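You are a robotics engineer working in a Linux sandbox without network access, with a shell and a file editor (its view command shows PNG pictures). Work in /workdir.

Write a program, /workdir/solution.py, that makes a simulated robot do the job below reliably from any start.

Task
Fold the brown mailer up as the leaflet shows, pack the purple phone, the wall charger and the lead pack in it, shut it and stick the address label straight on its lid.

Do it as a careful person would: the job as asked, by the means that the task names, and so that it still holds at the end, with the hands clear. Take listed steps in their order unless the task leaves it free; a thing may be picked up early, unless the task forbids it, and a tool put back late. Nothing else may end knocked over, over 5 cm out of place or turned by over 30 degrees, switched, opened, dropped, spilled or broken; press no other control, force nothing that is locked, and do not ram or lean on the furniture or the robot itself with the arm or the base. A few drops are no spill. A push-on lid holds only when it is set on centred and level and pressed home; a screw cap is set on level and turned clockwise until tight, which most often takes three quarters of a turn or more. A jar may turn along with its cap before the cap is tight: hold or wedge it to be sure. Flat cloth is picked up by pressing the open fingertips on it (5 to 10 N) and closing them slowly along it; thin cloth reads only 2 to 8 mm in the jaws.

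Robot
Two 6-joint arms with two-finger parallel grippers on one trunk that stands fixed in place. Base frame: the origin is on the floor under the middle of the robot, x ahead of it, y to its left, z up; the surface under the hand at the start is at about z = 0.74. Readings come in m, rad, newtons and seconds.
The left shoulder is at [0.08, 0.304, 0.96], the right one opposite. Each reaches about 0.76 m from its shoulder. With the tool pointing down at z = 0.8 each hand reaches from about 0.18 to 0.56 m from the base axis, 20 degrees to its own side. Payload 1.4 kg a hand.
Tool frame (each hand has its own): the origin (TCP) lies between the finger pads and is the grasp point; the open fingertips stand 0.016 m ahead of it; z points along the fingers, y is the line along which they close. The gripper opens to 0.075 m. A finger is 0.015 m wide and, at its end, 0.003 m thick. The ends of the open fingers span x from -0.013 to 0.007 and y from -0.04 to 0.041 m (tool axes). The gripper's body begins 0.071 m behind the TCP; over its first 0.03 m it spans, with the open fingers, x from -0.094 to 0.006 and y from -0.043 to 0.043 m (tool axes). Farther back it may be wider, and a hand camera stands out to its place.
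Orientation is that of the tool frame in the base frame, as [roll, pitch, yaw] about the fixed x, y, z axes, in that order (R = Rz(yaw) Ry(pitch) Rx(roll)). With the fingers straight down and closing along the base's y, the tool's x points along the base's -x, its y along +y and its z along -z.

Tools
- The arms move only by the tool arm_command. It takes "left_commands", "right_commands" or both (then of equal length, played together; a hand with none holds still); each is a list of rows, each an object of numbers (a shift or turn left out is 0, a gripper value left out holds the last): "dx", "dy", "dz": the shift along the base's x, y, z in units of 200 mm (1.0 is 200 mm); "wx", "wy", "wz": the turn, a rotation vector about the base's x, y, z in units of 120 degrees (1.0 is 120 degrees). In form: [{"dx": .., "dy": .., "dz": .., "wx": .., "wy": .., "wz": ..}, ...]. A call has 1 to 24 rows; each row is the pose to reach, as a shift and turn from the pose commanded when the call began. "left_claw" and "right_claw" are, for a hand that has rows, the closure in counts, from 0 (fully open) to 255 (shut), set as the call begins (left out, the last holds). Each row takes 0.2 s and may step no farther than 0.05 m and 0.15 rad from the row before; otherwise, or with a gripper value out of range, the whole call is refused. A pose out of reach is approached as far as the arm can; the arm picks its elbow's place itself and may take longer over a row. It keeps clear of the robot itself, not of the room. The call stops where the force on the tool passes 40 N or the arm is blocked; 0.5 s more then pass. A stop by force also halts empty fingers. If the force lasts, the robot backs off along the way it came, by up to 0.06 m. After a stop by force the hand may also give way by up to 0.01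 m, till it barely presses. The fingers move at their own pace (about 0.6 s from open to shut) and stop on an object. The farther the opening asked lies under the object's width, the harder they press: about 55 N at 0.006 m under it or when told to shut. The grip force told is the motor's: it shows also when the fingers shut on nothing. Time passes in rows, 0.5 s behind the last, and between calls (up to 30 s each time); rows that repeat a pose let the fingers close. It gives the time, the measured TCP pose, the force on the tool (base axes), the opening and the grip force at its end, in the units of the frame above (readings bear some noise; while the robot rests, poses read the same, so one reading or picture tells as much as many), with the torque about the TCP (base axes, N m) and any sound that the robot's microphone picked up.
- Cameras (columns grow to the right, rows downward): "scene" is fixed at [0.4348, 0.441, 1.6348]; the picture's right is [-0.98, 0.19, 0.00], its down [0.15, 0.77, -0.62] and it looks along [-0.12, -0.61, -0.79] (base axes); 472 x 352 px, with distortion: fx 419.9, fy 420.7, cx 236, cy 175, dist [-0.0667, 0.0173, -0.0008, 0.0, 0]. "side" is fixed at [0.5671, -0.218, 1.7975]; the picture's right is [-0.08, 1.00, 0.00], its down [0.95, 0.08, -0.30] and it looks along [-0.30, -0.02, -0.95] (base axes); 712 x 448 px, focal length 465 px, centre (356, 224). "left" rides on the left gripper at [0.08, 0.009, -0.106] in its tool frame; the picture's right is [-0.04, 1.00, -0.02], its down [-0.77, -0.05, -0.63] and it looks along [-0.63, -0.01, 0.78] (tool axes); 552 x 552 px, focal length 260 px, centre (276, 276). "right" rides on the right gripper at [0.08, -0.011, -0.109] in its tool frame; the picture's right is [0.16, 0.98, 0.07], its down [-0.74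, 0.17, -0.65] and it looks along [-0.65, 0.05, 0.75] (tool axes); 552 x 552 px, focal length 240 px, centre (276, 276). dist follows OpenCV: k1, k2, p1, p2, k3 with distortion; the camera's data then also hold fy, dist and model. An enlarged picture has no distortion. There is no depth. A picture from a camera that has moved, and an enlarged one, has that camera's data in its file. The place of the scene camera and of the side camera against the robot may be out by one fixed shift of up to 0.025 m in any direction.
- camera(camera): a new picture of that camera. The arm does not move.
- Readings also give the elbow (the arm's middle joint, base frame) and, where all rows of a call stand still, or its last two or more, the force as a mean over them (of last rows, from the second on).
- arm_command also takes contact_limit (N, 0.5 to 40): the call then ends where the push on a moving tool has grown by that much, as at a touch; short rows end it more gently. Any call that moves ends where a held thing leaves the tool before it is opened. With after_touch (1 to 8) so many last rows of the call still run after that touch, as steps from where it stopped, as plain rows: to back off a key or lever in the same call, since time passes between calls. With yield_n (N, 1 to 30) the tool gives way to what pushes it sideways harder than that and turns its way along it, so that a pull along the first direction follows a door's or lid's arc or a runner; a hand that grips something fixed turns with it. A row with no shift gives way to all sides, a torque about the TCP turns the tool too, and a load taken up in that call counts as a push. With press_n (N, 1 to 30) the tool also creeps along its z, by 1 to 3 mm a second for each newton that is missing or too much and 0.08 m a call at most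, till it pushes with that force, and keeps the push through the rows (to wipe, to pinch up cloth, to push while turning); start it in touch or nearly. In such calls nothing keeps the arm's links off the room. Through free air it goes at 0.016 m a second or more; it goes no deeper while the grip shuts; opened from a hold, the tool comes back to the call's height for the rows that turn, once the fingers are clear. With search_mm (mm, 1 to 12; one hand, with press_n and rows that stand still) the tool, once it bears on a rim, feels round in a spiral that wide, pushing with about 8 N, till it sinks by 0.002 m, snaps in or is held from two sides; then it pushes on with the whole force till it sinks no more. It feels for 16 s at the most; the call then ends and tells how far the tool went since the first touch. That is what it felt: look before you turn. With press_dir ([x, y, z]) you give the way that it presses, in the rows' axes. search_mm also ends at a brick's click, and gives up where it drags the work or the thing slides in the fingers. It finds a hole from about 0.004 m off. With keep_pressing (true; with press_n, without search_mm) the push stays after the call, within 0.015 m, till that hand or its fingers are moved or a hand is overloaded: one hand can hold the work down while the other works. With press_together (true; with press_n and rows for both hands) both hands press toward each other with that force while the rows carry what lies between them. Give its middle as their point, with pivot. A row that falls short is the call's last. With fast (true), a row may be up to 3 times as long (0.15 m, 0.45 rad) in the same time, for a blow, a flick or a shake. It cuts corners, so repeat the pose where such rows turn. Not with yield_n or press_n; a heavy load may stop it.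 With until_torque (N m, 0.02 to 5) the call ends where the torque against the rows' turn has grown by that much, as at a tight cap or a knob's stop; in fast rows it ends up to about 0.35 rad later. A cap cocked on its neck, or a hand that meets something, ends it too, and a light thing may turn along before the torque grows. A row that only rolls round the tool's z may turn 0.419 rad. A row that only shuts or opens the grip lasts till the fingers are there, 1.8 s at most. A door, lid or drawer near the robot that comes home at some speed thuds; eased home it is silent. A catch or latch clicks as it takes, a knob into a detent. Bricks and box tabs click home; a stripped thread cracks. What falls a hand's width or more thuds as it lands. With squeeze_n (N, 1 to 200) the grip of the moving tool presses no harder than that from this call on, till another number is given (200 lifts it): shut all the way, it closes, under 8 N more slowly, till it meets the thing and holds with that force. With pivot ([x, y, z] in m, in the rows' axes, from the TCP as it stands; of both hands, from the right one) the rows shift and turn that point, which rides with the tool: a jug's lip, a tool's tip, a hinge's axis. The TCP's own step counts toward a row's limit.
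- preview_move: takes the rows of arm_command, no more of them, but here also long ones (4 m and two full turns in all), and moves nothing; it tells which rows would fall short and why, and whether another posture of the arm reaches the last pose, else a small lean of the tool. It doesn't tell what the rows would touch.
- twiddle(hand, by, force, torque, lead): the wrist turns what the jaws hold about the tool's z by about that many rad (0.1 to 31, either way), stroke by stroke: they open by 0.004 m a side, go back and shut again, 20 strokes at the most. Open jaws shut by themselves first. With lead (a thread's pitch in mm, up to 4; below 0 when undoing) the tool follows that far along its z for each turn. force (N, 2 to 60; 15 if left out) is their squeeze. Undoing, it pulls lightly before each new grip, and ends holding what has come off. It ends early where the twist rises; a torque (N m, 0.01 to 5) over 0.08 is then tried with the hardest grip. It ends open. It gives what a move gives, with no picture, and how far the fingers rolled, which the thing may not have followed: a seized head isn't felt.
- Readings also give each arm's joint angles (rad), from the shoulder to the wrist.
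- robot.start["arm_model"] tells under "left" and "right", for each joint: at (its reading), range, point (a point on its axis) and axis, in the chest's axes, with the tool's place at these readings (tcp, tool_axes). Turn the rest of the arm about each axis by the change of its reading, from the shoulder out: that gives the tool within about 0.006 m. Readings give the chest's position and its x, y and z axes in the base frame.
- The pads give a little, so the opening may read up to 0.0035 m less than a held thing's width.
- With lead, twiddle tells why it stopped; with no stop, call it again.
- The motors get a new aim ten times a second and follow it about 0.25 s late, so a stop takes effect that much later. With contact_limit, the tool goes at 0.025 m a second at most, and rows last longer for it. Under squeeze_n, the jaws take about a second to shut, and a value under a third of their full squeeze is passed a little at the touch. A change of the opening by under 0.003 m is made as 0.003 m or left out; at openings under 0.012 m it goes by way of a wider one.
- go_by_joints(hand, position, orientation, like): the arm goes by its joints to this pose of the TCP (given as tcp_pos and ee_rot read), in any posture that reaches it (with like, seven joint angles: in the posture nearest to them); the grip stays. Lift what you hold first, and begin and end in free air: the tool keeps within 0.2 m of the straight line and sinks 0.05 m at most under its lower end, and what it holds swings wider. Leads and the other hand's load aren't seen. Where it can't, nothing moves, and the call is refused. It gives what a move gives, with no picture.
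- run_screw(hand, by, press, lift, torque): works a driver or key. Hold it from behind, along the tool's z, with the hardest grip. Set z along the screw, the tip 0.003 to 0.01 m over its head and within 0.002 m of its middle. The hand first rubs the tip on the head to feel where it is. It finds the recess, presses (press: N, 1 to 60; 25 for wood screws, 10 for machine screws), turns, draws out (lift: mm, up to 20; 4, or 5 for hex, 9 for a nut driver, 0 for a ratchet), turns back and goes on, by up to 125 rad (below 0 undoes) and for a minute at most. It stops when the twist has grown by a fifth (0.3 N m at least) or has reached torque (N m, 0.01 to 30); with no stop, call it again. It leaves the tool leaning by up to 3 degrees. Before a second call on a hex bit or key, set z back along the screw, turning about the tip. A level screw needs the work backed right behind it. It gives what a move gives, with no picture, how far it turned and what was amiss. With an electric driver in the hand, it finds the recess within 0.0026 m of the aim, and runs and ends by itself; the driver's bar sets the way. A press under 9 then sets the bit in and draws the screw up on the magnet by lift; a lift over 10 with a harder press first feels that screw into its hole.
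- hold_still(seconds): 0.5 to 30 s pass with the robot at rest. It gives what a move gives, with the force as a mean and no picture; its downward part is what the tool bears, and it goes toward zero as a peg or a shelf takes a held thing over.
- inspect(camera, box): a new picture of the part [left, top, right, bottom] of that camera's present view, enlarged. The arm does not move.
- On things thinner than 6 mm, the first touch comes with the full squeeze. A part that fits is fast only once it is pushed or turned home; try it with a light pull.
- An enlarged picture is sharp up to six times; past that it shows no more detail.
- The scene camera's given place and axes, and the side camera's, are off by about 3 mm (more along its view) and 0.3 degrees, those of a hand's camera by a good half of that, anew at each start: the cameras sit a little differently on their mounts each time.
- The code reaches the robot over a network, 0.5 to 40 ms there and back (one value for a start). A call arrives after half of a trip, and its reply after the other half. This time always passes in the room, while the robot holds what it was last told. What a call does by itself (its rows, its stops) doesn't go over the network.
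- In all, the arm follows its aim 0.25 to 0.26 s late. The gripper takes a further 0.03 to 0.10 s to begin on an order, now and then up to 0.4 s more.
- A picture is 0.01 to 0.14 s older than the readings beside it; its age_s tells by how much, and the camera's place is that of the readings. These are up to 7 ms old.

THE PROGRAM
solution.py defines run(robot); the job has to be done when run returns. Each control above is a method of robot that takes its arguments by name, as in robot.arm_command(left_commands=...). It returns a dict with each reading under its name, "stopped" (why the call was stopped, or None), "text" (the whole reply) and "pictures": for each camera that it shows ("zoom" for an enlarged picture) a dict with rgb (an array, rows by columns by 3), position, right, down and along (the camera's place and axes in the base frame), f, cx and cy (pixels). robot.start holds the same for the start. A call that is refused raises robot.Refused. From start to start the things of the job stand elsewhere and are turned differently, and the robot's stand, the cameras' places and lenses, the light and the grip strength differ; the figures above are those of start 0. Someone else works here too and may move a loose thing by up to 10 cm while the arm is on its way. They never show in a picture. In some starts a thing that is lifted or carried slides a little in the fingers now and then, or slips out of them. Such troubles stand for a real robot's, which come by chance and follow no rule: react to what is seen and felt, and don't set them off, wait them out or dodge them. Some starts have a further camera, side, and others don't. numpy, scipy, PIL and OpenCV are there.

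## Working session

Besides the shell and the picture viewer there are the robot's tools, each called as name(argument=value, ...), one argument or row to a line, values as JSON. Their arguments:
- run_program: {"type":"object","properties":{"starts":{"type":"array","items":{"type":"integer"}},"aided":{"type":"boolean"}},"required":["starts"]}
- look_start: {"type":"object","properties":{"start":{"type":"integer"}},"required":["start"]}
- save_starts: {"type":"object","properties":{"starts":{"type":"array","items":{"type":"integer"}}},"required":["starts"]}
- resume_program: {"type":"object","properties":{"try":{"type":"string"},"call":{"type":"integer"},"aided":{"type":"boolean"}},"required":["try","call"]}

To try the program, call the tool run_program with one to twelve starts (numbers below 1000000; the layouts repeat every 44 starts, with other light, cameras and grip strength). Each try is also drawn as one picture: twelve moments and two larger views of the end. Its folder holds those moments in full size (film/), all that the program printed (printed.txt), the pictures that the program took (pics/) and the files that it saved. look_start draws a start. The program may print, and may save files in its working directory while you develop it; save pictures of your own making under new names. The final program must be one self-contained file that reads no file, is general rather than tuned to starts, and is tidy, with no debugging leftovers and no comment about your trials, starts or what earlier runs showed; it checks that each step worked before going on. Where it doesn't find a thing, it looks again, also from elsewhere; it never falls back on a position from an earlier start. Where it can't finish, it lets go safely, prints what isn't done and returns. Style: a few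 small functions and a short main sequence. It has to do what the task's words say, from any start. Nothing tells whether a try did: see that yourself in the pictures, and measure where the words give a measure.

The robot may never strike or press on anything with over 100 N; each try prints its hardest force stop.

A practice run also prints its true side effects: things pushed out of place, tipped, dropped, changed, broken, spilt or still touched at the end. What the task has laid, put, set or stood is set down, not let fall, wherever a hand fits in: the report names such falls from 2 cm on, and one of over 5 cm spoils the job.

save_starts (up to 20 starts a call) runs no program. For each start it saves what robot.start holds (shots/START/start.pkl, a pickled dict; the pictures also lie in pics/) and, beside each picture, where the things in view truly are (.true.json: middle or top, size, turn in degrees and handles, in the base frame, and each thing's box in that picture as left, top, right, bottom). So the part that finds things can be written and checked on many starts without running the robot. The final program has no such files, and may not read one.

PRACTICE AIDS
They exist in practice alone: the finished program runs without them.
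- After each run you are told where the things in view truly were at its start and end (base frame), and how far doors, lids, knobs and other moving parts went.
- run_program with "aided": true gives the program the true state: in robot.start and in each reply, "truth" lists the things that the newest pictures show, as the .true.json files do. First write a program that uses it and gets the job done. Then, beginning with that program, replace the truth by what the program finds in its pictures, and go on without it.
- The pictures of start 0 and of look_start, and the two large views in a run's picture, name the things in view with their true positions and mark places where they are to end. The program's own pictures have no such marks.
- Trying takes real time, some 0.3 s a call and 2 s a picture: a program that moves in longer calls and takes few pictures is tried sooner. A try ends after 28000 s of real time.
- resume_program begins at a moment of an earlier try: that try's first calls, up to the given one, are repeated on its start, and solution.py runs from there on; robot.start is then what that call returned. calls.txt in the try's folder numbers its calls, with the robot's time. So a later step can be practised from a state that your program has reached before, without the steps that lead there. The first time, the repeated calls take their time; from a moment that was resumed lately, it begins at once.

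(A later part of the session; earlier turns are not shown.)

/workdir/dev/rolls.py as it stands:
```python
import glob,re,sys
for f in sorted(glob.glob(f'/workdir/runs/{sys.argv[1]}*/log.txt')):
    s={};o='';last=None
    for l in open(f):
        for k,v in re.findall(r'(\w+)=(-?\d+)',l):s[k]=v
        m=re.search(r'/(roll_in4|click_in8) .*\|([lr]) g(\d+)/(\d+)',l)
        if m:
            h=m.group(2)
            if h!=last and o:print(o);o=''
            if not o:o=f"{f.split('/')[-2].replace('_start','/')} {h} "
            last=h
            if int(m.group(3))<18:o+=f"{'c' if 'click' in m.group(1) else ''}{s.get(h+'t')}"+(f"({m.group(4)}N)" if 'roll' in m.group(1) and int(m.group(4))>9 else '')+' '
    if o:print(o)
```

run_program(
  starts=[348,315,372,375,364,226,354,361],
  aided=true,
)

```text
start 348: the program ran to its end; ended at 956 s after 722 calls; force stops 0; side effects: none; picture: runs/118_start348/film.png
truly, at the start (base frame, m): brown mailer middle [0.374, 0.041, 0.748], turned -127.0 degrees; purple phone middle [0.696, 0.045, 0.754], turned 129.0 degrees; brown mailer inside top [0.377, 0.038, 0.749], turned -127.0 degrees; wall charger middle [0.576, 0.111, 0.755], turned 49.0 degrees; lead pack middle [0.729, 0.158, 0.755], turned -86.0 degrees; address label middle [0.51, -0.4, 0.822], turned -110.0 degrees; brown mailer right wall top middle [0.281, -0.084, 0.748], turned to 0.0 degrees (shut 90.0, open 0.0); brown mailer right inner wall middle [0.262, -0.11, 0.748], turned to 0.0 degrees (shut 90.0, open 0.0); brown mailer right outer wall middle [0.301, -0.057, 0.748], turned to -0.0 degrees (shut 90.0, open 0.0); brown mailer right back ear middle [0.375, -0.101, 0.748], turned to 0.0 degrees (shut 90.0, open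 0.0); brown mailer right front ear middle [0.238, 0.001, 0.748], turned to -0.0 degrees (shut 90.0, open 0.0); brown mailer right lid wing middle [0.45, -0.148, 0.748], turned to 0.0 degrees (shut 90.0, open 0.0); brown mailer back wall middle [0.444, -0.011, 0.748], turned to -0.0 degrees (shut 90.0, open 0.0); brown mailer lid middle [0.513, -0.063, 0.748], turned to -0.0 degrees (shut 90.0, open 0.0); brown mailer front wall middle [0.305, 0.093, 0.748], turned to 0.0 degrees (shut 90.0, open 0.0); brown mailer tuck flap middle [0.579, -0.112, 0.748], turned to -0.0 degrees (shut 90.0, open 0.0)
truly, at the end (base frame, m): brown mailer middle [0.378, 0.002, 0.748], turned -96.0 degrees; purple phone middle [0.367, 0.004, 0.756], turned -8.0 degrees; brown mailer inside top [0.382, 0.002, 0.749], turned -96.0 degrees; wall charger middle [0.371, 0.011, 0.788], turned 81.0 degrees; lead pack middle [0.37, 0.008, 0.772], turned -100.0 degrees; address label middle [0.37, -0.027, 0.809], turned -99.0 degrees; blue lead middle [0.25, -0.572, 0.749]; blue phone plug middle [0.361, -0.567, 0.751], turned -102.0 degrees; label feeder middle [0.548, -0.414, 0.784], turned -110.0 degrees; blue usb plug middle [0.35, -0.622, 0.751], turned -102.0 degrees; brown mailer left wall top middle [0.388, 0.091, 0.81], turned to 87.1 degrees (shut 90.0, open 0.0); black banana plug middle [0.339, -0.679, 0.752], turned -102.0 degrees; brown mailer right wall top middle [0.368, -0.086, 0.81], turned to 87.3 degrees (shut 90.0, open 0.0); brown mailer left front ear middle [0.356, 0.094, 0.778], turned to 89.5 degrees (shut 90.0, open 0.0); black lead middle [0.224, -0.683, 0.749]; brown mailer left outer wall middle [0.388, 0.093, 0.779], turned to 89.6 degrees (shut 90.0, open 0.0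)
truly, parts that move: brown mailer right wall top turns from 90 (shut) to 0 (open) degrees: 0 at the start, 0 to 104 on the way, 87.3 at the end; brown mailer right inner wall turns from 90 (shut) to 0 (open) degrees: 0 at the start, 0 to 103 on the way, 92.7 at the end; brown mailer right outer wall turns from 90 (shut) to 0 (open) degrees: -0 at the start, -0 to 90.4 on the way, 89.6 at the end; brown mailer right back ear turns from 90 (shut) to 0 (open) degrees: 0 at the start, -5 to 151.4 on the way, 89.5 at the end; brown mailer right front ear turns from 90 (shut) to 0 (open) degrees: -0 at the start, -9.5 to 150.9 on the way, 89.5 at the end; brown mailer right lid wing turns from 90 (shut) to 0 (open) degrees: 0 at the start, -0.9 to 170 on the way, 96.6 at the end; brown mailer back wall turns from 90 (shut) to 0 (open) degrees: -0 at the start, -0.3 to 147.9 on the way, 91.2 at the end; brown mailer lid turns from 90 (shut) to 0 (open) degrees: -0 at the start, -32.2 to 91 on the way, 91 at the end

start 315: the program ran to its end; ended at 979 s after 725 calls; force stops 0; side effects: none; picture: runs/118_start315/film.png
truly, at the start (base frame, m): brown mailer middle [0.337, -0.04, 0.744], turned -91.0 degrees; purple phone middle [0.314, 0.276, 0.751], turned 97.0 degrees; brown mailer inside top [0.341, -0.04, 0.745], turned -91.0 degrees; wall charger middle [0.659, 0.084, 0.751], turned -99.0 degrees; lead pack middle [0.471, 0.199, 0.751], turned 118.0 degrees; address label middle [0.534, -0.292, 0.818], turned -99.0 degrees; brown mailer left wall top middle [0.339, 0.116, 0.744], turned to 0.0 degrees (shut 90.0, open 0.0); brown mailer left outer wall middle [0.339, 0.082, 0.744], turned to -0.0 degrees (shut 90.0, open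 0.0); brown mailer left inner wall middle [0.34, 0.148, 0.744], turned to 0.0 degrees (shut 90.0, open 0.0); brown mailer left front ear middle [0.253, 0.075, 0.744], turned to -0.0 degrees (shut 90.0, open 0.0); brown mailer left back ear middle [0.424, 0.072, 0.744], turned to 0.0 degrees (shut 90.0, open 0.0); brown mailer front wall middle [0.25, -0.038, 0.744], turned to 0.0 degrees (shut 90.0, open 0.0); brown mailer right front ear middle [0.25, -0.152, 0.744], turned to -0.0 degrees (shut 90.0, open 0.0); brown mailer back wall middle [0.424, -0.041, 0.744], turned to -0.0 degrees (shut 90.0, open 0.0); brown mailer right outer wall middle [0.335, -0.162, 0.744], turned to -0.0 degrees (shut 90.0, open 0.0); brown mailer right wall top middle [0.335, -0.195, 0.744], turned to 0.0 degrees (shut 90.0, open 0.0)
truly, at the end (base frame, m): brown mailer middle [0.356, -0.034, 0.744], turned -99.0 degrees; purple phone middle [0.345, -0.02, 0.753], turned -14.0 degrees; brown mailer inside top [0.36, -0.035, 0.745], turned -99.0 degrees; wall charger middle [0.342, -0.034, 0.784], turned -104.0 degrees; lead pack middle [0.345, -0.019, 0.768], turned -105.0 degrees; address label middle [0.351, -0.065, 0.806], turned -99.0 degrees; blue lead middle [0.301, -0.558, 0.746]; blue phone plug middle [0.41, -0.534, 0.748], turned -92.0 degrees; blue usb plug middle [0.408, -0.59, 0.748], turned -92.0 degrees; brown mailer right wall top middle [0.342, -0.122, 0.807], turned to 87.3 degrees (shut 90.0, open 0.0); brown mailer right outer wall middle [0.342, -0.124, 0.776], turned to 89.6 degrees (shut 90.0, open 0.0); brown mailer right front ear middle [0.311, -0.117, 0.774], turned to 89.5 degrees (shut 90.0, open 0.0); brown mailer right inner wall middle [0.343,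 -0.119, 0.776], turned to 92.7 degrees (shut 90.0, open 0.0); brown mailer right back ear middle [0.373, -0.126, 0.773], turned to 89.5 degrees (shut 90.0, open 0.0); brown mailer right lid wing middle [0.343, -0.112, 0.781], turned to 97.9 degrees (shut 90.0, open 0.0); black banana plug middle [0.408, -0.648, 0.749], turned -92.0 degrees
truly, parts that move: brown mailer left wall top turns from 90 (shut) to 0 (open) degrees: 0 at the start, 0 to 102.9 on the way, 88.4 at the end; brown mailer left outer wall turns from 90 (shut) to 0 (open) degrees: -0 at the start, -0.2 to 90.4 on the way, 89.6 at the end; brown mailer left inner wall turns from 90 (shut) to 0 (open) degrees: 0 at the start, 0 to 107.1 on the way, 90.9 at the end; brown mailer left front ear turns from 90 (shut) to 0 (open) degrees: -0 at the start, -12.8 to 154.3 on the way, 89.5 at the end; brown mailer left back ear turns from 90 (shut) to 0 (open) degrees: 0 at the start, -27.2 to 145.8 on the way, 89.5 at the end; brown mailer front wall turns from 90 (shut) to 0 (open) degrees: 0 at the start, 0 to 147.1 on the way, 89.2 at the end; brown mailer right front ear turns from 90 (shut) to 0 (open) degrees: -0 at the start, -12.8 to 154.1 on the way, 89.5 at the end; brown mailer back wall turns from 90 (shut) to 0 (open) degrees: -0 at the start, -1.2 to 147.9 on the way, 91.2 at the end

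start 372: the program ran to its end; ended at 967 s after 730 calls; force stops 0; side effects: none; picture: runs/118_start372/film.png
truly, at the start (base frame, m): brown mailer middle [0.462, -0.037, 0.743], turned -61.0 degrees; purple phone middle [0.446, 0.25, 0.75], turned -177.0 degrees; brown mailer inside top [0.465, -0.035, 0.744], turned -61.0 degrees; wall charger middle [0.679, 0.222, 0.75], turned -117.0 degrees; lead pack middle [0.565, 0.148, 0.752], turned -96.0 degrees; address label middle [0.502, -0.392, 0.817], turned -106.0 degrees; brown mailer front wall middle [0.386, -0.078, 0.743], turned to 0.0 degrees (shut 90.0, open 0.0); brown mailer right front ear middle [0.441, -0.177, 0.743], turned to -0.0 degrees (shut 90.0, open 0.0); brown mailer left front ear middle [0.333, 0.022, 0.743], turned to -0.0 degrees (shut 90.0, open 0.0); brown mailer right outer wall middle [0.52, -0.144, 0.743], turned to -0.0 degrees (shut 90.0, open 0.0); brown mailer left outer wall middle [0.404, 0.071, 0.743], turned to 0.0 degrees (shut 90.0, open 0.0); brown mailer right wall top middle [0.536, -0.173, 0.743], turned to -0.0 degrees (shut 90.0, open 0.0); brown mailer left wall top middle [0.388, 0.1, 0.743], turned to 0.0 degrees (shut 90.0, open 0.0); brown mailer right inner wall middle [0.552, -0.202, 0.743], turned to -0.0 degrees (shut 90.0, open 0.0); brown mailer left inner wall middle [0.372, 0.129, 0.743], turned to 0.0 degrees (shut 90.0, open 0.0); brown mailer back wall middle [0.538, 0.005, 0.743], turned to -0.0 degrees (shut 90.0, open 0.0)
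truly, at the end (base frame, m): brown mailer middle [0.379, -0.041, 0.743], turned -103.0 degrees; purple phone middle [0.361, -0.032, 0.752], turned 163.0 degrees; brown mailer inside top [0.383, -0.042, 0.744], turned -103.0 degrees; wall charger middle [0.359, -0.039, 0.783], turned -107.0 degrees; lead pack middle [0.361, -0.035, 0.767], turned 74.0 degrees; address label middle [0.378, -0.072, 0.805], turned -105.0 degrees; blue lead middle [0.251, -0.533, 0.744]; blue phone plug middle [0.362, -0.526, 0.746], turned -101.0 degrees; blue usb plug middle [0.352, -0.581, 0.747], turned -101.0 degrees; label feeder middle [0.541, -0.403, 0.78], turned -106.0 degrees; black banana plug middle [0.343, -0.638, 0.748], turned -101.0 degrees; brown mailer right wall top middle [0.359, -0.128, 0.805], turned to 87.2 degrees (shut 90.0, open 0.0); black lead middle [0.229, -0.645, 0.744]; brown mailer right outer wall middle [0.359, -0.13, 0.774], turned to 89.6 degrees (shut 90.0, open 0.0); brown mailer right inner wall middle [0.36, -0.125, 0.775], turned to 92.8 degrees (shut 90.0, open 0.0); brown mailer right front ear middle [0.328, -0.12, 0.773], turned to 89.5 degrees (shut 90.0, open 0.0)
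truly, parts that move: brown mailer front wall turns from 90 (shut) to 0 (open) degrees: 0 at the start, 0 to 148.6 on the way, 89.2 at the end; brown mailer right front ear turns from 90 (shut) to 0 (open) degrees: -0 at the start, -17 to 153 on the way, 89.5 at the end; brown mailer left front ear turns from 90 (shut) to 0 (open) degrees: -0 at the start, -17 to 152 on the way, 89.5 at the end; brown mailer right outer wall turns from 90 (shut) to 0 (open) degrees: -0 at the start, -0 to 90.4 on the way, 89.6 at the end; brown mailer left outer wall turns from 90 (shut) to 0 (open) degrees: 0 at the start, -0.5 to 90.4 on the way, 89.6 at the end; brown mailer right wall top turns from 90 (shut) to 0 (open) degrees: -0 at the start, -0 to 104.1 on the way, 87.2 at the end; brown mailer left wall top turns from 90 (shut) to 0 (open) degrees: 0 at the start, 0 to 103.4 on the way, 87.7 at the end; brown mailer right inner wall turns from 90 (shut) to 0 (open) degrees: -0 at the start, -0 to 105.7 on the way, 92.8 at the end

start 375: the program ran to its end; ended at 974 s after 715 calls; force stops 0; side effects: none; picture: runs/118_start375/film.png
truly, at the start (base frame, m): brown mailer middle [0.327, -0.131, 0.747], turned -88.0 degrees; purple phone middle [0.372, 0.162, 0.753], turned -18.0 degrees; brown mailer inside top [0.331, -0.131, 0.748], turned -88.0 degrees; wall charger middle [0.68, 0.096, 0.754], turned -150.0 degrees; lead pack middle [0.486, 0.151, 0.754], turned 0.0 degrees; address label middle [0.463, -0.464, 0.821], turned -122.0 degrees; brown mailer right wall top middle [0.332, -0.287, 0.747], turned to 0.0 degrees (shut 90.0, open 0.0); brown mailer right outer wall middle [0.331, -0.253, 0.747], turned to -0.0 degrees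 (shut 90.0, open 0.0); brown mailer right inner wall middle [0.333, -0.319, 0.747], turned to 0.0 degrees (shut 90.0, open 0.0); brown mailer right back ear middle [0.416, -0.242, 0.747], turned to 0.0 degrees (shut 90.0, open 0.0); brown mailer right front ear middle [0.245, -0.247, 0.747], turned to -0.0 degrees (shut 90.0, open 0.0); brown mailer right lid wing middle [0.504, -0.232, 0.747], turned to 0.0 degrees (shut 90.0, open 0.0); brown mailer back wall middle [0.414, -0.129, 0.747], turned to -0.0 degrees (shut 90.0, open 0.0); brown mailer front wall middle [0.241, -0.134, 0.747], turned to 0.0 degrees (shut 90.0, open 0.0); brown mailer lid middle [0.5, -0.126, 0.747], turned to -0.0 degrees (shut 90.0, open 0.0); label feeder middle [0.497, -0.485, 0.783], turned -122.0 degrees
truly, at the end (base frame, m): brown mailer middle [0.389, 0.031, 0.747], turned -82.0 degrees; purple phone middle [0.376, 0.022, 0.755], turned 6.0 degrees; brown mailer inside top [0.393, 0.031, 0.748], turned -82.0 degrees; lead pack middle [0.376, 0.024, 0.771], turned -82.0 degrees; address label middle [0.4, 0.003, 0.808], turned -83.0 degrees; label feeder middle [0.497, -0.485, 0.783], turned -122.0 degrees; blue phone plug middle [0.362, -0.629, 0.75], turned -103.0 degrees; brown mailer left wall top middle [0.377, 0.119, 0.809], turned to 88.2 degrees (shut 90.0, open 0.0); blue lead middle [0.25, -0.631, 0.748]; brown mailer left outer wall middle [0.377, 0.121, 0.778], turned to 89.6 degrees (shut 90.0, open 0.0); brown mailer left front ear middle [0.346, 0.114, 0.777], turned to 89.5 degrees (shut 90.0, open 0.0); brown mailer left inner wall middle [0.377, 0.116, 0.779], turned to 91.1 degrees (shut 90.0, open 0.0); brown mailer left lid wing middle [0.378, 0.109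, 0.784], turned to 99.3 degrees (shut 90.0, open 0.0); brown mailer left back ear middle [0.407, 0.123, 0.776], turned to 89.5 degrees (shut 90.0, open 0.0); blue usb plug middle [0.349, -0.684, 0.75], turned -103.0 degrees; brown mailer right wall top middle [0.401, -0.057, 0.809], turned to 87.6 degrees (shut 90.0, open 0.0)
truly, parts that move: brown mailer right wall top turns from 90 (shut) to 0 (open) degrees: 0 at the start, 0 to 103.4 on the way, 87.6 at the end; brown mailer right outer wall turns from 90 (shut) to 0 (open) degrees: -0 at the start, -0 to 90.4 on the way, 89.6 at the end; brown mailer right inner wall turns from 90 (shut) to 0 (open) degrees: 0 at the start, 0 to 99.9 on the way, 92.4 at the end; brown mailer right back ear turns from 90 (shut) to 0 (open) degrees: 0 at the start, -5.6 to 148.5 on the way, 89.5 at the end; brown mailer right front ear turns from 90 (shut) to 0 (open) degrees: -0 at the start, -17 to 153.1 on the way, 89.5 at the end; brown mailer right lid wing turns from 90 (shut) to 0 (open) degrees: 0 at the start, -2.5 to 163.7 on the way, 94.8 at the end; brown mailer back wall turns from 90 (shut) to 0 (open) degrees: -0 at the start, -2.5 to 148.1 on the way, 91.2 at the end; brown mailer front wall turns from 90 (shut) to 0 (open) degrees: 0 at the start, 0 to 148.6 on the way, 89.2 at the end

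start 364: the program ran to its end; ended at 899 s after 643 calls; force stops 1, the hardest at 42 N; side effects: none; picture: runs/118_start364/film.png
truly, at the start (base frame, m): brown mailer middle [0.284, -0.283, 0.741], turned -14.0 degrees; purple phone middle [0.332, 0.137, 0.748], turned 32.0 degrees; brown mailer inside top [0.285, -0.28, 0.742], turned -14.0 degrees; wall charger middle [0.44, 0.118, 0.748], turned -126.0 degrees; lead pack middle [0.549, 0.087, 0.748], turned -42.0 degrees; address label middle [0.398, -0.501, 0.815], turned -98.0 degrees; brown mailer front wall middle [0.263, -0.368, 0.741], turned to 0.0 degrees (shut 90.0, open 0.0); brown mailer back wall middle [0.305, -0.199, 0.741], turned to -0.0 degrees (shut 90.0, open 0.0); brown mailer left outer wall middle [0.165, -0.254, 0.741], turned to -0.0 degrees (shut 90.0, open 0.0); brown mailer right outer wall middle [0.402, -0.313, 0.741], turned to -0.0 degrees (shut 90.0, open 0.0); brown mailer left front ear middle [0.154, -0.339, 0.741], turned to -0.0 degrees (shut 90.0, open 0.0); brown mailer right front ear middle [0.374, -0.393, 0.741], turned to -0.0 degrees (shut 90.0, open 0.0); brown mailer left wall top middle [0.133, -0.246, 0.741], turned to -0.0 degrees (shut 90.0, open 0.0); brown mailer right wall top middle [0.435, -0.32, 0.741], turned to 0.0 degrees (shut 90.0, open 0.0); brown mailer left back ear middle [0.194, -0.174, 0.741], turned to 0.0 degrees (shut 90.0, open 0.0); brown mailer right back ear middle [0.414, -0.227, 0.741], turned to 0.0 degrees (shut 90.0, open 0.0)
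truly, at the end (base frame, m): brown mailer middle [0.384, 0.001, 0.741], turned -84.0 degrees; purple phone middle [0.385, -0.003, 0.75], turned -179.0 degrees; brown mailer inside top [0.388, 0.001, 0.742], turned -84.0 degrees; wall charger middle [0.531, -0.386, 0.748], turned 83.0 degrees; lead pack middle [0.195, -0.071, 0.748], turned 173.0 degrees; address label middle [0.398, -0.501, 0.815], turned -98.0 degrees; brown mailer left lid wing middle [0.445, 0.113, 0.857], turned to -1.4 degrees (shut 90.0, open 0.0); brown mailer left wall top middle [0.375, 0.089, 0.803], turned to 90.1 degrees (shut 90.0, open 0.0); brown mailer right lid wing middle [0.466, -0.098, 0.857], turned to -1.4 degrees (shut 90.0, open 0.0); brown mailer right wall top middle [0.392, -0.088, 0.803], turned to 89.3 degrees (shut 90.0, open 0.0); brown mailer left front ear middle [0.344, 0.086, 0.771], turned to 89.5 degrees (shut 90.0, open 0.0); brown mailer tuck flap middle [0.476, 0.01, 0.936], turned to 0.0 degrees (shut 90.0, open 0.0); brown mailer left outer wall middle [0.375, 0.091, 0.772], turned to 89.6 degrees (shut 90.0, open 0.0); brown mailer right front ear middle [0.361, -0.09, 0.771], turned to 89.5 degrees (shut 90.0, open 0.0); brown mailer left inner wall middle [0.376, 0.086, 0.773], turned to 89.2 degrees (shut 90.0, open 0.0); brown mailer right outer wall middle [0.393, -0.09, 0.772], turned to 89.6 degrees (shut 90.0, open 0.0)
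truly, parts that move: brown mailer front wall turns from 90 (shut) to 0 (open) degrees: 0 at the start, 0 to 147.8 on the way, 89.1 at the end; brown mailer back wall turns from 90 (shut) to 0 (open) degrees: -0 at the start, -3.5 to 147.5 on the way, 89.2 at the end; brown mailer left outer wall turns from 90 (shut) to 0 (open) degrees: -0 at the start, -0.1 to 90.4 on the way, 89.6 at the end; brown mailer right outer wall turns from 90 (shut) to 0 (open) degrees: -0 at the start, -0 to 90.4 on the way, 89.6 at the end; brown mailer left front ear turns from 90 (shut) to 0 (open) degrees: -0 at the start, -14.4 to 153.4 on the way, 89.5 at the end; brown mailer right front ear turns from 90 (shut) to 0 (open) degrees: -0 at the start, -14.4 to 153 on the way, 89.5 at the end; brown mailer left wall top turns from 90 (shut) to 0 (open) degrees: -0 at the start, -0 to 103.4 on the way, 90.1 at the end; brown mailer right wall top turns from 90 (shut) to 0 (open) degrees: 0 at the start, -0.1 to 103.9 on the way, 89.3 at the end

start 226: the program ran to its end; ended at 1061 s after 714 calls; force stops 1, the hardest at 40 N; side effects: none; picture: runs/118_start226/film.png
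truly, at the start (base frame, m): brown mailer middle [0.387, 0.046, 0.741], turned -108.0 degrees; purple phone middle [0.292, 0.263, 0.748], turned -26.0 degrees; brown mailer inside top [0.391, 0.045, 0.742], turned -108.0 degrees; wall charger middle [0.483, 0.192, 0.751], turned -176.0 degrees; lead pack middle [0.615, 0.087, 0.75], turned -138.0 degrees; address label middle [0.483, -0.389, 0.815], turned -126.0 degrees; brown mailer left front ear middle [0.34, 0.179, 0.741], turned to -0.0 degrees (shut 90.0, open 0.0); brown mailer left outer wall middle [0.424, 0.162, 0.741], turned to -0.0 degrees (shut 90.0, open 0.0); brown mailer left wall top middle [0.434, 0.194, 0.741], turned to 0.0 degrees (shut 90.0, open 0.0); brown mailer left inner wall middle [0.444, 0.225, 0.741], turned to 0.0 degrees (shut 90.0, open 0.0); brown mailer front wall middle [0.304, 0.072, 0.741], turned to -0.0 degrees (shut 90.0, open 0.0); brown mailer right wall top middle [0.34, -0.102, 0.741], turned to -0.0 degrees (shut 90.0, open 0.0); brown mailer right inner wall middle [0.33, -0.134, 0.741], turned to -0.0 degrees (shut 90.0, open 0.0); brown mailer right outer wall middle [0.35, -0.071, 0.741], turned to -0.0 degrees (shut 90.0, open 0.0); brown mailer right front ear middle [0.271, -0.036, 0.741], turned to -0.0 degrees (shut 90.0, open 0.0); brown mailer left back ear middle [0.502, 0.128, 0.741], turned to 0.0 degrees (shut 90.0, open 0.0)
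truly, at the end (base frame, m): brown mailer middle [0.36, -0.008, 0.741], turned -87.0 degrees; purple phone middle [0.354, -0.001, 0.75], turned 179.0 degrees; brown mailer inside top [0.364, -0.008, 0.742], turned -87.0 degrees; wall charger middle [0.355, -0.011, 0.781], turned -91.0 degrees; lead pack middle [0.356, -0.001, 0.765], turned 90.0 degrees; address label middle [0.361, -0.036, 0.802], turned -86.0 degrees; blue lead middle [0.315, -0.558, 0.742]; label feeder middle [0.515, -0.413, 0.778], turned -126.0 degrees; blue phone plug middle [0.423, -0.534, 0.744], turned -92.0 degrees; blue usb plug middle [0.422, -0.59, 0.745], turned -92.0 degrees; brown mailer right wall top middle [0.364, -0.096, 0.803], turned to 88.3 degrees (shut 90.0, open 0.0); black lead middle [0.309, -0.672, 0.742]; black banana plug middle [0.421, -0.648, 0.746], turned -92.0 degrees; brown mailer left wall top middle [0.355, 0.081, 0.803], turned to 88.5 degrees (shut 90.0, open 0.0); brown mailer right front ear middle [0.332, -0.098, 0.771], turned to 89.5 degrees (shut 90.0, open 0.0); brown mailer right outer wall middle [0.364, -0.099, 0.772], turned to 89.6 degrees (shut 90.0, open 0.0)
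truly, parts that move: brown mailer left front ear turns from 90 (shut) to 0 (open) degrees: -0 at the start, -10.5 to 152.8 on the way, 89.5 at the end; brown mailer left outer wall turns from 90 (shut) to 0 (open) degrees: -0 at the start, -1.1 to 90.4 on the way, 89.6 at the end; brown mailer left wall top turns from 90 (shut) to 0 (open) degrees: 0 at the start, 0 to 102.9 on the way, 88.5 at the end; brown mailer left inner wall turns from 90 (shut) to 0 (open) degrees: 0 at the start, 0 to 108 on the way, 90.8 at the end; brown mailer front wall turns from 90 (shut) to 0 (open) degrees: -0 at the start, -0 to 145.9 on the way, 89.3 at the end; brown mailer right wall top turns from 90 (shut) to 0 (open) degrees: -0 at the start, -0 to 103.7 on the way, 88.3 at the end; brown mailer right inner wall turns from 90 (shut) to 0 (open) degrees: -0 at the start, -0.1 to 108.4 on the way, 91 at the end; brown mailer right outer wall turns from 90 (shut) to 0 (open) degrees: -0 at the start, -0 to 90.4 on the way, 89.6 at the end

start 354: the program ran to its end; ended at 1033 s after 748 calls; force stops 1, the hardest at 40 N; side effects: none; picture: runs/118_start354/film.png
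truly, at the start (base frame, m): brown mailer middle [0.379, -0.238, 0.733], turned 95.0 degrees; purple phone middle [0.589, -0.012, 0.74], turned -70.0 degrees; brown mailer inside top [0.375, -0.238, 0.734], turned 95.0 degrees; wall charger middle [0.444, 0.086, 0.74], turned -133.0 degrees; lead pack middle [0.618, 0.102, 0.74], turned 90.0 degrees; address label middle [0.372, -0.549, 0.807], turned -76.0 degrees; brown mailer back wall middle [0.292, -0.245, 0.733], turned to -0.0 degrees (shut 90.0, open 0.0); brown mailer lid middle [0.207, -0.252, 0.733], turned to -0.0 degrees (shut 90.0, open 0.0); brown mailer left back ear middle [0.303, -0.358, 0.733], turned to 0.0 degrees (shut 90.0, open 0.0); brown mailer right back ear middle [0.285, -0.132, 0.733], turned to 0.0 degrees (shut 90.0, open 0.0); brown mailer left outer wall middle [0.389, -0.36, 0.733], turned to -0.0 degrees (shut 90.0, open 0.0); brown mailer left lid wing middle [0.214, -0.357, 0.733], turned to 0.0 degrees (shut 90.0, open 0.0); brown mailer right outer wall middle [0.37, -0.116, 0.733], turned to -0.0 degrees (shut 90.0, open 0.0); brown mailer right lid wing middle [0.197, -0.146, 0.733], turned to 0.0 degrees (shut 90.0, open 0.0); brown mailer front wall middle [0.465, -0.231, 0.733], turned to 0.0 degrees (shut 90.0, open 0.0); brown mailer left wall top middle [0.391, -0.393, 0.733], turned to 0.0 degrees (shut 90.0, open 0.0)
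truly, at the end (base frame, m): brown mailer middle [0.381, 0.001, 0.733], turned -89.0 degrees; purple phone middle [0.371, -0.002, 0.742], turned 180.0 degrees; brown mailer inside top [0.385, 0.001, 0.734], turned -89.0 degrees; wall charger middle [0.371, -0.007, 0.773], turned -92.0 degrees; lead pack middle [0.373, 0.001, 0.757], turned 99.0 degrees; address label middle [0.383, -0.023, 0.795], turned -85.0 degrees; label feeder middle [0.411, -0.539, 0.77], turned -76.0 degrees; brown mailer left wall top middle [0.379, 0.09, 0.795], turned to 88.2 degrees (shut 90.0, open 0.0); blue phone plug middle [0.379, -0.654, 0.736], turned -96.0 degrees; blue lead middle [0.269, -0.671, 0.734]; brown mailer right wall top middle [0.384, -0.088, 0.795], turned to 87.3 degrees (shut 90.0, open 0.0); brown mailer left front ear middle [0.348, 0.089, 0.763], turned to 89.5 degrees (shut 90.0, open 0.0); brown mailer left outer wall middle [0.379, 0.092, 0.764], turned to 89.6 degrees (shut 90.0, open 0.0); brown mailer left inner wall middle [0.379, 0.087, 0.765], turned to 91.1 degrees (shut 90.0, open 0.0); brown mailer left lid wing middle [0.379, 0.081, 0.77], turned to 95.4 degrees (shut 90.0, open 0.0); brown mailer right front ear middle [0.352, -0.088, 0.763], turned to 89.5 degrees (shut 90.0, open 0.0)
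truly, parts that move: brown mailer back wall turns from 90 (shut) to 0 (open) degrees: -0 at the start, -1.5 to 147.2 on the way, 91.2 at the end; brown mailer lid turns from 90 (shut) to 0 (open) degrees: -0 at the start, -30.3 to 91 on the way, 90.9 at the end; brown mailer left back ear turns from 90 (shut) to 0 (open) degrees: 0 at the start, -26.3 to 144.3 on the way, 89.5 at the end; brown mailer right back ear turns from 90 (shut) to 0 (open) degrees: 0 at the start, -3.6 to 153 on the way, 89.5 at the end; brown mailer left outer wall turns from 90 (shut) to 0 (open) degrees: -0 at the start, -1 to 90.4 on the way, 89.6 at the end; brown mailer left lid wing turns from 90 (shut) to 0 (open) degrees: 0 at the start, -15 to 168.5 on the way, 95.4 at the end; brown mailer right outer wall turns from 90 (shut) to 0 (open) degrees: -0 at the start, -0 to 90.4 on the way, 89.6 at the end; brown mailer right lid wing turns from 90 (shut) to 0 (open) degrees: 0 at the start, -0.9 to 167.2 on the way, 95.3 at the end

start 361: the program ran to its end; ended at 1018 s after 750 calls; force stops 1, the hardest at 51 N; side effects: none; picture: runs/118_start361/film.png
truly, at the start (base frame, m): brown mailer middle [0.357, 0.018, 0.738], turned -107.0 degrees; purple phone middle [0.411, 0.258, 0.745], turned -94.0 degrees; brown mailer inside top [0.361, 0.017, 0.739], turned -107.0 degrees; wall charger middle [0.671, 0.123, 0.745], turned 64.0 degrees; lead pack middle [0.581, 0.159, 0.745], turned -170.0 degrees; address label middle [0.462, -0.362, 0.812], turned -66.0 degrees; brown mailer right outer wall middle [0.321, -0.098, 0.738], turned to -0.0 degrees (shut 90.0, open 0.0); brown mailer right wall top middle [0.311, -0.13, 0.738], turned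 to -0.0 degrees (shut 90.0, open 0.0); brown mailer left front ear middle [0.309, 0.152, 0.738], turned to -0.0 degrees (shut 90.0, open 0.0); brown mailer left wall top middle [0.403, 0.167, 0.738], turned to -0.0 degrees (shut 90.0, open 0.0); brown mailer left inner wall middle [0.413, 0.198, 0.738], turned to -0.0 degrees (shut 90.0, open 0.0); brown mailer left outer wall middle [0.393, 0.135, 0.738], turned to -0.0 degrees (shut 90.0, open 0.0); brown mailer right inner wall middle [0.301, -0.161, 0.738], turned to -0.0 degrees (shut 90.0, open 0.0); brown mailer right front ear middle [0.242, -0.064, 0.738], turned to -0.0 degrees (shut 90.0, open 0.0); brown mailer right back ear middle [0.405, -0.115, 0.738], turned to -0.0 degrees (shut 90.0, open 0.0); brown mailer front wall middle [0.274, 0.044, 0.738], turned to 0.0 degrees (shut 90.0, open 0.0)
truly, at the end (base frame, m): brown mailer middle [0.377, 0.003, 0.738], turned -92.0 degrees; purple phone middle [0.365, 0.006, 0.746], turned -6.0 degrees; brown mailer inside top [0.381, 0.003, 0.739], turned -92.0 degrees; wall charger middle [0.366, 0.015, 0.778], turned 84.0 degrees; lead pack middle [0.364, 0.008, 0.762], turned 85.0 degrees; address label middle [0.376, -0.03, 0.799], turned -94.0 degrees; blue phone plug middle [0.34, -0.524, 0.741], turned -104.0 degrees; blue lead middle [0.229, -0.525, 0.739]; label feeder middle [0.499, -0.346, 0.774], turned -66.0 degrees; blue usb plug middle [0.327, -0.578, 0.741], turned -104.0 degrees; black banana plug middle [0.315, -0.635, 0.742], turned -104.0 degrees; black lead middle [0.2, -0.635, 0.739]; brown mailer right wall top middle [0.375, -0.085, 0.8], turned to 87.6 degrees (shut 90.0, open 0.0); brown mailer left wall top middle [0.379, 0.092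, 0.8], turned to 87.4 degrees (shut 90.0, open 0.0); black banana plug middle [0.302, -0.689, 0.742], turned -104.0 degrees; brown mailer left front ear middle [0.348, 0.093, 0.767], turned to 89.5 degrees (shut 90.0, open 0.0)
truly, parts that move: brown mailer right outer wall turns from 90 (shut) to 0 (open) degrees: -0 at the start, -0 to 90.4 on the way, 89.6 at the end; brown mailer right wall top turns from 90 (shut) to 0 (open) degrees: -0 at the start, -0 to 103.8 on the way, 87.6 at the end; brown mailer left front ear turns from 90 (shut) to 0 (open) degrees: -0 at the start, -12.9 to 153.3 on the way, 89.5 at the end; brown mailer left wall top turns from 90 (shut) to 0 (open) degrees: -0 at the start, -0 to 103.2 on the way, 87.4 at the end; brown mailer left inner wall turns from 90 (shut) to 0 (open) degrees: -0 at the start, -0.1 to 95.4 on the way, 92.1 at the end; brown mailer left outer wall turns from 90 (shut) to 0 (open) degrees: -0 at the start, -0.6 to 90.4 on the way, 89.6 at the end; brown mailer right inner wall turns from 90 (shut) to 0 (open) degrees: -0 at the start, -0.1 to 95.2 on the way, 92.4 at the end; brown mailer right front ear turns from 90 (shut) to 0 (open) degrees: -0 at the start, -12.9 to 152.1 on the way, 89.5 at the end
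```

```bash
cd /workdir && ./sum; ./py dev/rolls.py 118
```

```text
## 118_start226: prep#53 F204 B251 L332 R408 p411 pack#542 p542 W608 T628 S656 lab708 JOBS#708 
T raise_front_wall 155 stopped in row 1 (right hand): the force on the tool passed its limit at 40 N
  ! heard: thud
END t1060 phone -7 -6 9 -94 | pack -7 -4 24 177 | charg 3 -5 40 -4 | label 28 -0 61 1 | 89 91 91 89 90 90 90 90 98 95 90 90 88 88 91 91
## 118_start315: prep#58 F233 B288 L390 R468 p471 pack#528 p528 W602 T624 S657 lab717 JOBS#717 
NEAR 350 hold_back/take_back_4 8
END t979 phone -12 -13 9 85 | pack -13 -13 24 -6 | charg 2 -14 40 -5 | label 31 -0 62 0 | 89 91 91 89 90 90 90 90 98 96 90 90 87 88 93 91
## 118_start348: prep#58 F241 B296 L390 R463 p466 pack#544 p544 W600 T622 S655 lab714 JOBS#714 
END t955 phone -1 -11 8 88 | pack -5 -9 24 -4 | charg -8 -8 40 177 | label 30 -5 61 -3 | 89 91 91 89 90 90 90 90 97 95 90 90 87 87 93 93
## 118_start354: prep#58 F290 B335 L425 R497 p500 pack#569 p569 W625 T647 S680 lab740 JOBS#740 
T raise_front_wall 133 stopped in row 21 (right hand): the force on the tool passed its limit at 40 N
END t1032 phone 3 -10 9 -91 | pack -0 -8 24 -172 | charg 8 -10 40 -3 | label 24 2 62 4 | 89 91 91 89 90 90 90 90 95 95 90 90 87 88 93 91
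## 118_start361: prep#58 F262 B312 L400 R480 p489 pack#571 p571 W627 T649 S682 lab742 JOBS#742 
T raise_front_wall 193 stopped in row 2 (right hand): the force on the tool passed its limit at 51 N
END t1017 phone -3 -12 8 86 | pack -5 -13 24 177 | charg -12 -11 40 176 | label 33 0 61 -2 | 89 91 91 89 90 90 90 90 96 94 90 90 88 87 92 92
## 118_start364: prep#58 F278 B323 L422 R499 p502 p540 p560 p581 p601 p621 JOBS#643 
T raise_front_wall 119 stopped in row 23 (left hand): the force on the tool passed its limit at 42 N
T pack 531 right hand (row 17: the arm would meet the robot's body; short by 0.014 m and 0.07 rad)
T pack 551 left hand (row 16: the arm would meet the robot's body; short by 0.021 m and 0.087 rad)
T pack 572 left hand (row 2: the arm would meet the robot's body; short by 0.02 m and 0.07 rad)
While letting go: stopped in row 2 (left hand): the arm was blocked (arm near the robot's body); the commanded pose is now the measured one
GAVE UP packing it
END t899 phone 4 1 9 -95 | pack 52 -195 7 -103 | charg 400 106 7 167 | label 501 -39 74 -14 | 89 89 -14 0 90 90 90 90 -1 -1 90 90 89 90 90 89
## 118_start372: prep#58 F198 B253 L343 F425 B425 L425 R478 p481 pack#554 p554 W609 T631 S664 lab722 JOBS#722 
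T fold_right_side 411 the right side wall does not stay rolled in
END t966 phone -5 -20 9 -94 | pack -2 -19 24 177 | charg 3 -20 40 -4 | label 30 6 62 -2 | 89 91 91 89 90 90 90 90 97 92 90 90 87 88 93 92
## 118_start375: prep#58 F239 B284 L376 R447 p450 pack#519 p519 W594 T616 S649 lab707 JOBS#707 
END t973 phone 7 -14 8 88 | pack 5 -14 24 -0 | charg 14 -14 40 -1 | label 29 7 61 -1 | 89 91 91 89 90 90 90 90 95 99 90 90 88 88 92 91
118/226 l 79 74 74 78(12N) 84 84 c88 
118/226 r 79 75 72 76(47N) 78 81 c88 
118/315 l 81 75 75 80(14N) 85 85 c88 
118/315 r 73 73 73 82(16N) 87 87 
118/348 l 79 83 83(39N) 87(37N) 87 87 
118/348 r 76 76 76 84(10N) 87 87 
118/354 l 88 74 74 81(10N) 78(52N) 84 c88 
118/354 r 86 75 85 85(46N) 85 88 
118/361 l 82 82 85 88(10N) 88 88 
118/361 r 80 84 84 88(14N) 88 88 
118/364 l 86 76 76 84 84 84 c89 
118/364 r 83 73 73 80(13N) 87 87 c87 
118/372 l 87 75 79 86(10N) 86 86 
118/372 r 73 73 73 82(12N) 86 86 86 86 86 86(11N) 86 86 
118/375 l 74 74 79(12N) 79 84 c88 
118/375 r 82 82(38N) 82(32N) 88 
```

```bash
cd /workdir && cp -r src old/src_118; grep -E "moved|ITEM|carry|TROUBLE" runs/118_start364/log.txt | sed -E 's/ +/ /g' | awk '/moved lead/ || /TROUBLE/' | cut -c1-120 | head -20; ./last 364 100 135 118; cat src/8_planning.py
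```

```text
#118 moved lead pack 370 3 754
#119 moved lead pack 345 23 754
TROUBLE in raise_front_wall 119 Trouble: stopped in row 23 (left hand): the force on the tool passed its limit at 42 N (
#150 moved lead pack 450 -3 754
#151 moved lead pack 521 86 754
#166 moved lead pack 528 86 754
TROUBLE in pack 531 Trouble: right hand out of reach, approached as far as the arm can: row 17 (row 17: the arm would me
TROUBLE in pack 551 Trouble: left hand out of reach, approached as far as the arm can: row 16 (row 16: the arm would mee
TROUBLE in pack 572 Trouble: left hand out of reach, approached as far as the arm can: row 2 (row 2: the arm would meet 
TROUBLE in pack 592 Trouble: left hand out of reach, approached as far as the arm can: row 16 (row 16: the arm would mee
TROUBLE in pack 612 Trouble: left hand out of reach, approached as far as the arm can: row 16 (row 16: the arm would mee
TROUBLE in pack 633 Trouble: left hand out of reach, approached as far as the arm can: row 2 (row 2: the arm would meet 
#102 ITEM11 lead 0.57 e3 1 -1
#103 carry8 |l g75/0 f0 0 1 p164 426 4
#104 carry11 |l g48/14 f0 0 0 p167 423 4
#105 carry13 |l g47/12 f0 0 -1 p168 423 39
#107 carry17 |l g47/12 f1 0 -2 p-5 163 5
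#108 carry19 |l g61/0 f1 0 -2 p-5 164 6
#109 carry20 |l g61/0 f0 0 -1 p-1 160 41
#116 slide_alon20 LOOK12 [280 -282 -14] : e1 -0 0 q0.85 ~
#117 slide_alon22 |l g0/39 f2 0 -8 p51 252 -2|r g0/36 f1 0 -6 p183 -29 -2
 ! stopped in row 23 (left hand): the force on the tool passed its limit at 42 N (the readings are from after the stop); the commande
#119 slide_alon23 [286 -128 -21] |l g0/0 f0 0 0 p76 322 -2|r g0/36 f0 0 0 p165 6 -1
TROUBLE in raise_front_wall 119 Trouble: stopped in row 23 (left hand): the force on the tool passed its limit at 42 N (the readings are from after the stop)
#120 let_go4 [287 -128 -21] |l g0/0 f0 0 -1 p74 321 -1
#121 let_go4 |l g30/0 f-2 0 1 p86 320 2
#122 let_go4 |l g30/0 f-1 0 3 p60 319 43
#123 let_go4 |r g0/35 f0 0 0 p170 12 -1
#124 let_go4 [284 -128 -21] |r g30/0 f-1 0 0 p176 17 1
#125 let_go4 |r g30/0 f-2 -1 2 p174 15 47
# ---------------------------------------------------------------- where to work

AMPLE = 15


def shape(**angles):
    return Mailer(np.eye(4), np.array([angles.get(panel, 0.0) for panel, _ in PARTS])).points()[::4]


def stages():
    """For each stage of the work, the mailer's shape and the hardest poses: side, pose, gap and force downward."""
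    def holding(side):
        return [(side, front_hold(side), 0, 12), (side, above(front_hold(side)), 40, 0)]

    def ears(side):
        return [(side, ear_sweep(side, end)[0][i], 0, 0) for end in (1, -1) for i in (0, 3, -1)] + holding(-side)

    def rolling(side):
        return [(side, under_flap(side, 90, 52, 0, 0, 66), 66, 2), (side, roller(side, (89, 2, 25), -8, 0, 41), 30, 5),
                (side, wall_press(side, -10, 64), 0, 11)]

    def flap(side):
        poses = [(side, pose, 0, 0) for pose in flap_entry(side)]
        return poses + [(side, under_flap(side, 68, 6, 2, 28, 66), 66, 0)] + rolling(side) + holding(-side)[:1]

    def packing(side):
        poses = in_box(side, 10) @ grasp(0), in_box(side, 90) @ grasp(0), front_hold(side), wing_hold(side, -20, 22)
        return [(side, pose, 50, 0) for pose in poses]

    def wing(side):
        return [(side, pose, 50, 0) for pose in (
            wing_hold(side, -20, 22) @ back(50), wing_hold(side, -20, 89), wing_fork(side, -17, 145, 22, -76, 56),
            wing_fork(side, -14, 80, 36, -70, 56), wing_fork(side, -12, 52, 18, -5, 17))]

    flat, fronted, walled = shape(), shape(front=90), shape(front=90, back=88, lid=-38)
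    erect = shape(front=90, back=90, lid=-30, front_ear=90, back_ear=90, outer=90, top=90, inner=90)
    leaving = 1, front_hold(1) @ back(50), 30, 0
    return {
        "front lift": (flat, [(1, edge_grip(-1, -4), 75, 16), (1, edge_grip(-1, 43), 60, 16),
                              (-1, dab(-1, -55, 0, 3), 0, 9)]),
        "front crease": (fronted, [(1, front_twist(145), 7, 9), (1, front_twist(92), 0, 7)]),
        "back lift": (fronted, [*((-1, tipped(13) @ ear_hold(-1, 0, 20, -8) @ back(far), 60, 0) for far in (0, 60)),
                                (-1, ear_hold(-1, 90), 0, 4), leaving]),
        "back crease": (walled, [*((-1, ear_hold(-1, 86, -12) @ back(far), 30, 0) for far in (0, 45)), *holding(1),
                                 (-1, ear_hold(-1, 153, -30), 0, 8), (-1, ear_hold(-1, 110, -5), 0, 8), leaving]),
        "left ears": (walled, ears(-1)),
        "left flap": (walled, flap(-1)),
        "left roll": (walled, [*rolling(-1), (1, above(ear_hold(1, 72, 0, 34)), 50, 0), leaving, holding(-1)[1],
                               (1, ear_hold(1, 72, 0, 34) @ back(20), 50, 0), (1, ear_hold(1, 95, 0, 34), 0, 5)]),
        "right ears": (walled, ears(1) + [(1, lid_push(-38), 0, 0)]),
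        "right flap": (walled, flap(1)),
        "packing": (erect, packing(1) + packing(-1)),
        "lid": (erect, [*wing(1), *wing(-1), (1, tuck_hold(-20, 28), 50, 0), (1, tuck_hold(-30, 105), 0, 3),
                        (1, tuck_hold(25, 50), 0, 3), (1, tuck_fork(10, 64) @ back(35), 42, 0),
                        (1, tuck_fork(69, 114), 42, 0), (-1, backstop(80), 0, 0), (-1, dab(-1, 30, 25, 63), 0, 5),
                        (1, LABEL_PLACE @ label_hold(0, 0, 30, -30, 16), 12, 0)])}


def margins(bench, spot, points, poses, way):
    """What each of the hands' poses has to spare with the mailer at a spot, and the mailer itself on its way there."""
    yield from (bench.ease(bench.arm(side), spot @ pose, *rest) for side, pose, *rest in poses)
    yield bench.inside_mat(apply(spot, [(x, points[:, 1].min(), 0) for x in (0, 60)])).min()
    for pose in way:
        gap = bench.fixtures.query(apply(pose, points), distance_upper_bound=30)[0].min()
        yield min(gap - 8, 4 * gap - 50)


def choose_spot(bench, last, stage):
    """The mailer's pose, near the middle and the last spot if there is one, at which the hands' poses are easiest."""
    middle = shift(385, 0, bench.table) @ turn(UP, -90)
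    near = middle if last is None else between(last, middle, 0.5)
    spots = grid(range(280, 450, 10), range(-120, 210, 20), range(-130, -45, 5)).reshape(-1, 3)
    costs = norm((spots - (*near[:2, 3], yaw(near))) * (1, 1, 3), axis=1) / 20
    best = (-np.inf, None)
    for cost, (x, y, angle) in zip(np.sort(costs), spots[costs.argsort()]):
        spot, least = shift(x, y, bench.table) @ turn(UP, angle), AMPLE
        if AMPLE - cost <= best[0]:
            break
        way = [spot] if last is None else (between(last, spot, t) for t in (1, 0.5, 0.75, 0.25))
        if all((least := min(least, margin)) - cost > best[0] for margin in margins(bench, spot, *stage, way)):
            best = least - cost, spot
    return best[1]


def plan_spots(bench):
    """The arms' reach is short, so the mailer is moved a little from stage to stage."""
    spot = None
    for name, stage in stages().items():
        spot = bench.spots[name] = choose_spot(bench, spot, stage)


def work_area(bench):
    """Low points that the mailer and the hands pass through before it is packed, or that its open lid will screen."""
    points = [block(bench.spots["packing"] @ shift(y=100), 350, 440, 0)]
    for name, (outline, poses) in list(stages().items())[:-1]:
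        points.append(apply(bench.spots[name], outline))
        for side, pose, gap, _ in poses:
            centres, radii = bench.arm(side).balls(bench.arm(side).solve(bench.spots[name] @ pose)[0], gap)
            points.append(centres - np.outer(radii, UP))
    return np.array([point for point in np.vstack(points) if point[2] < bench.table + 30])
```

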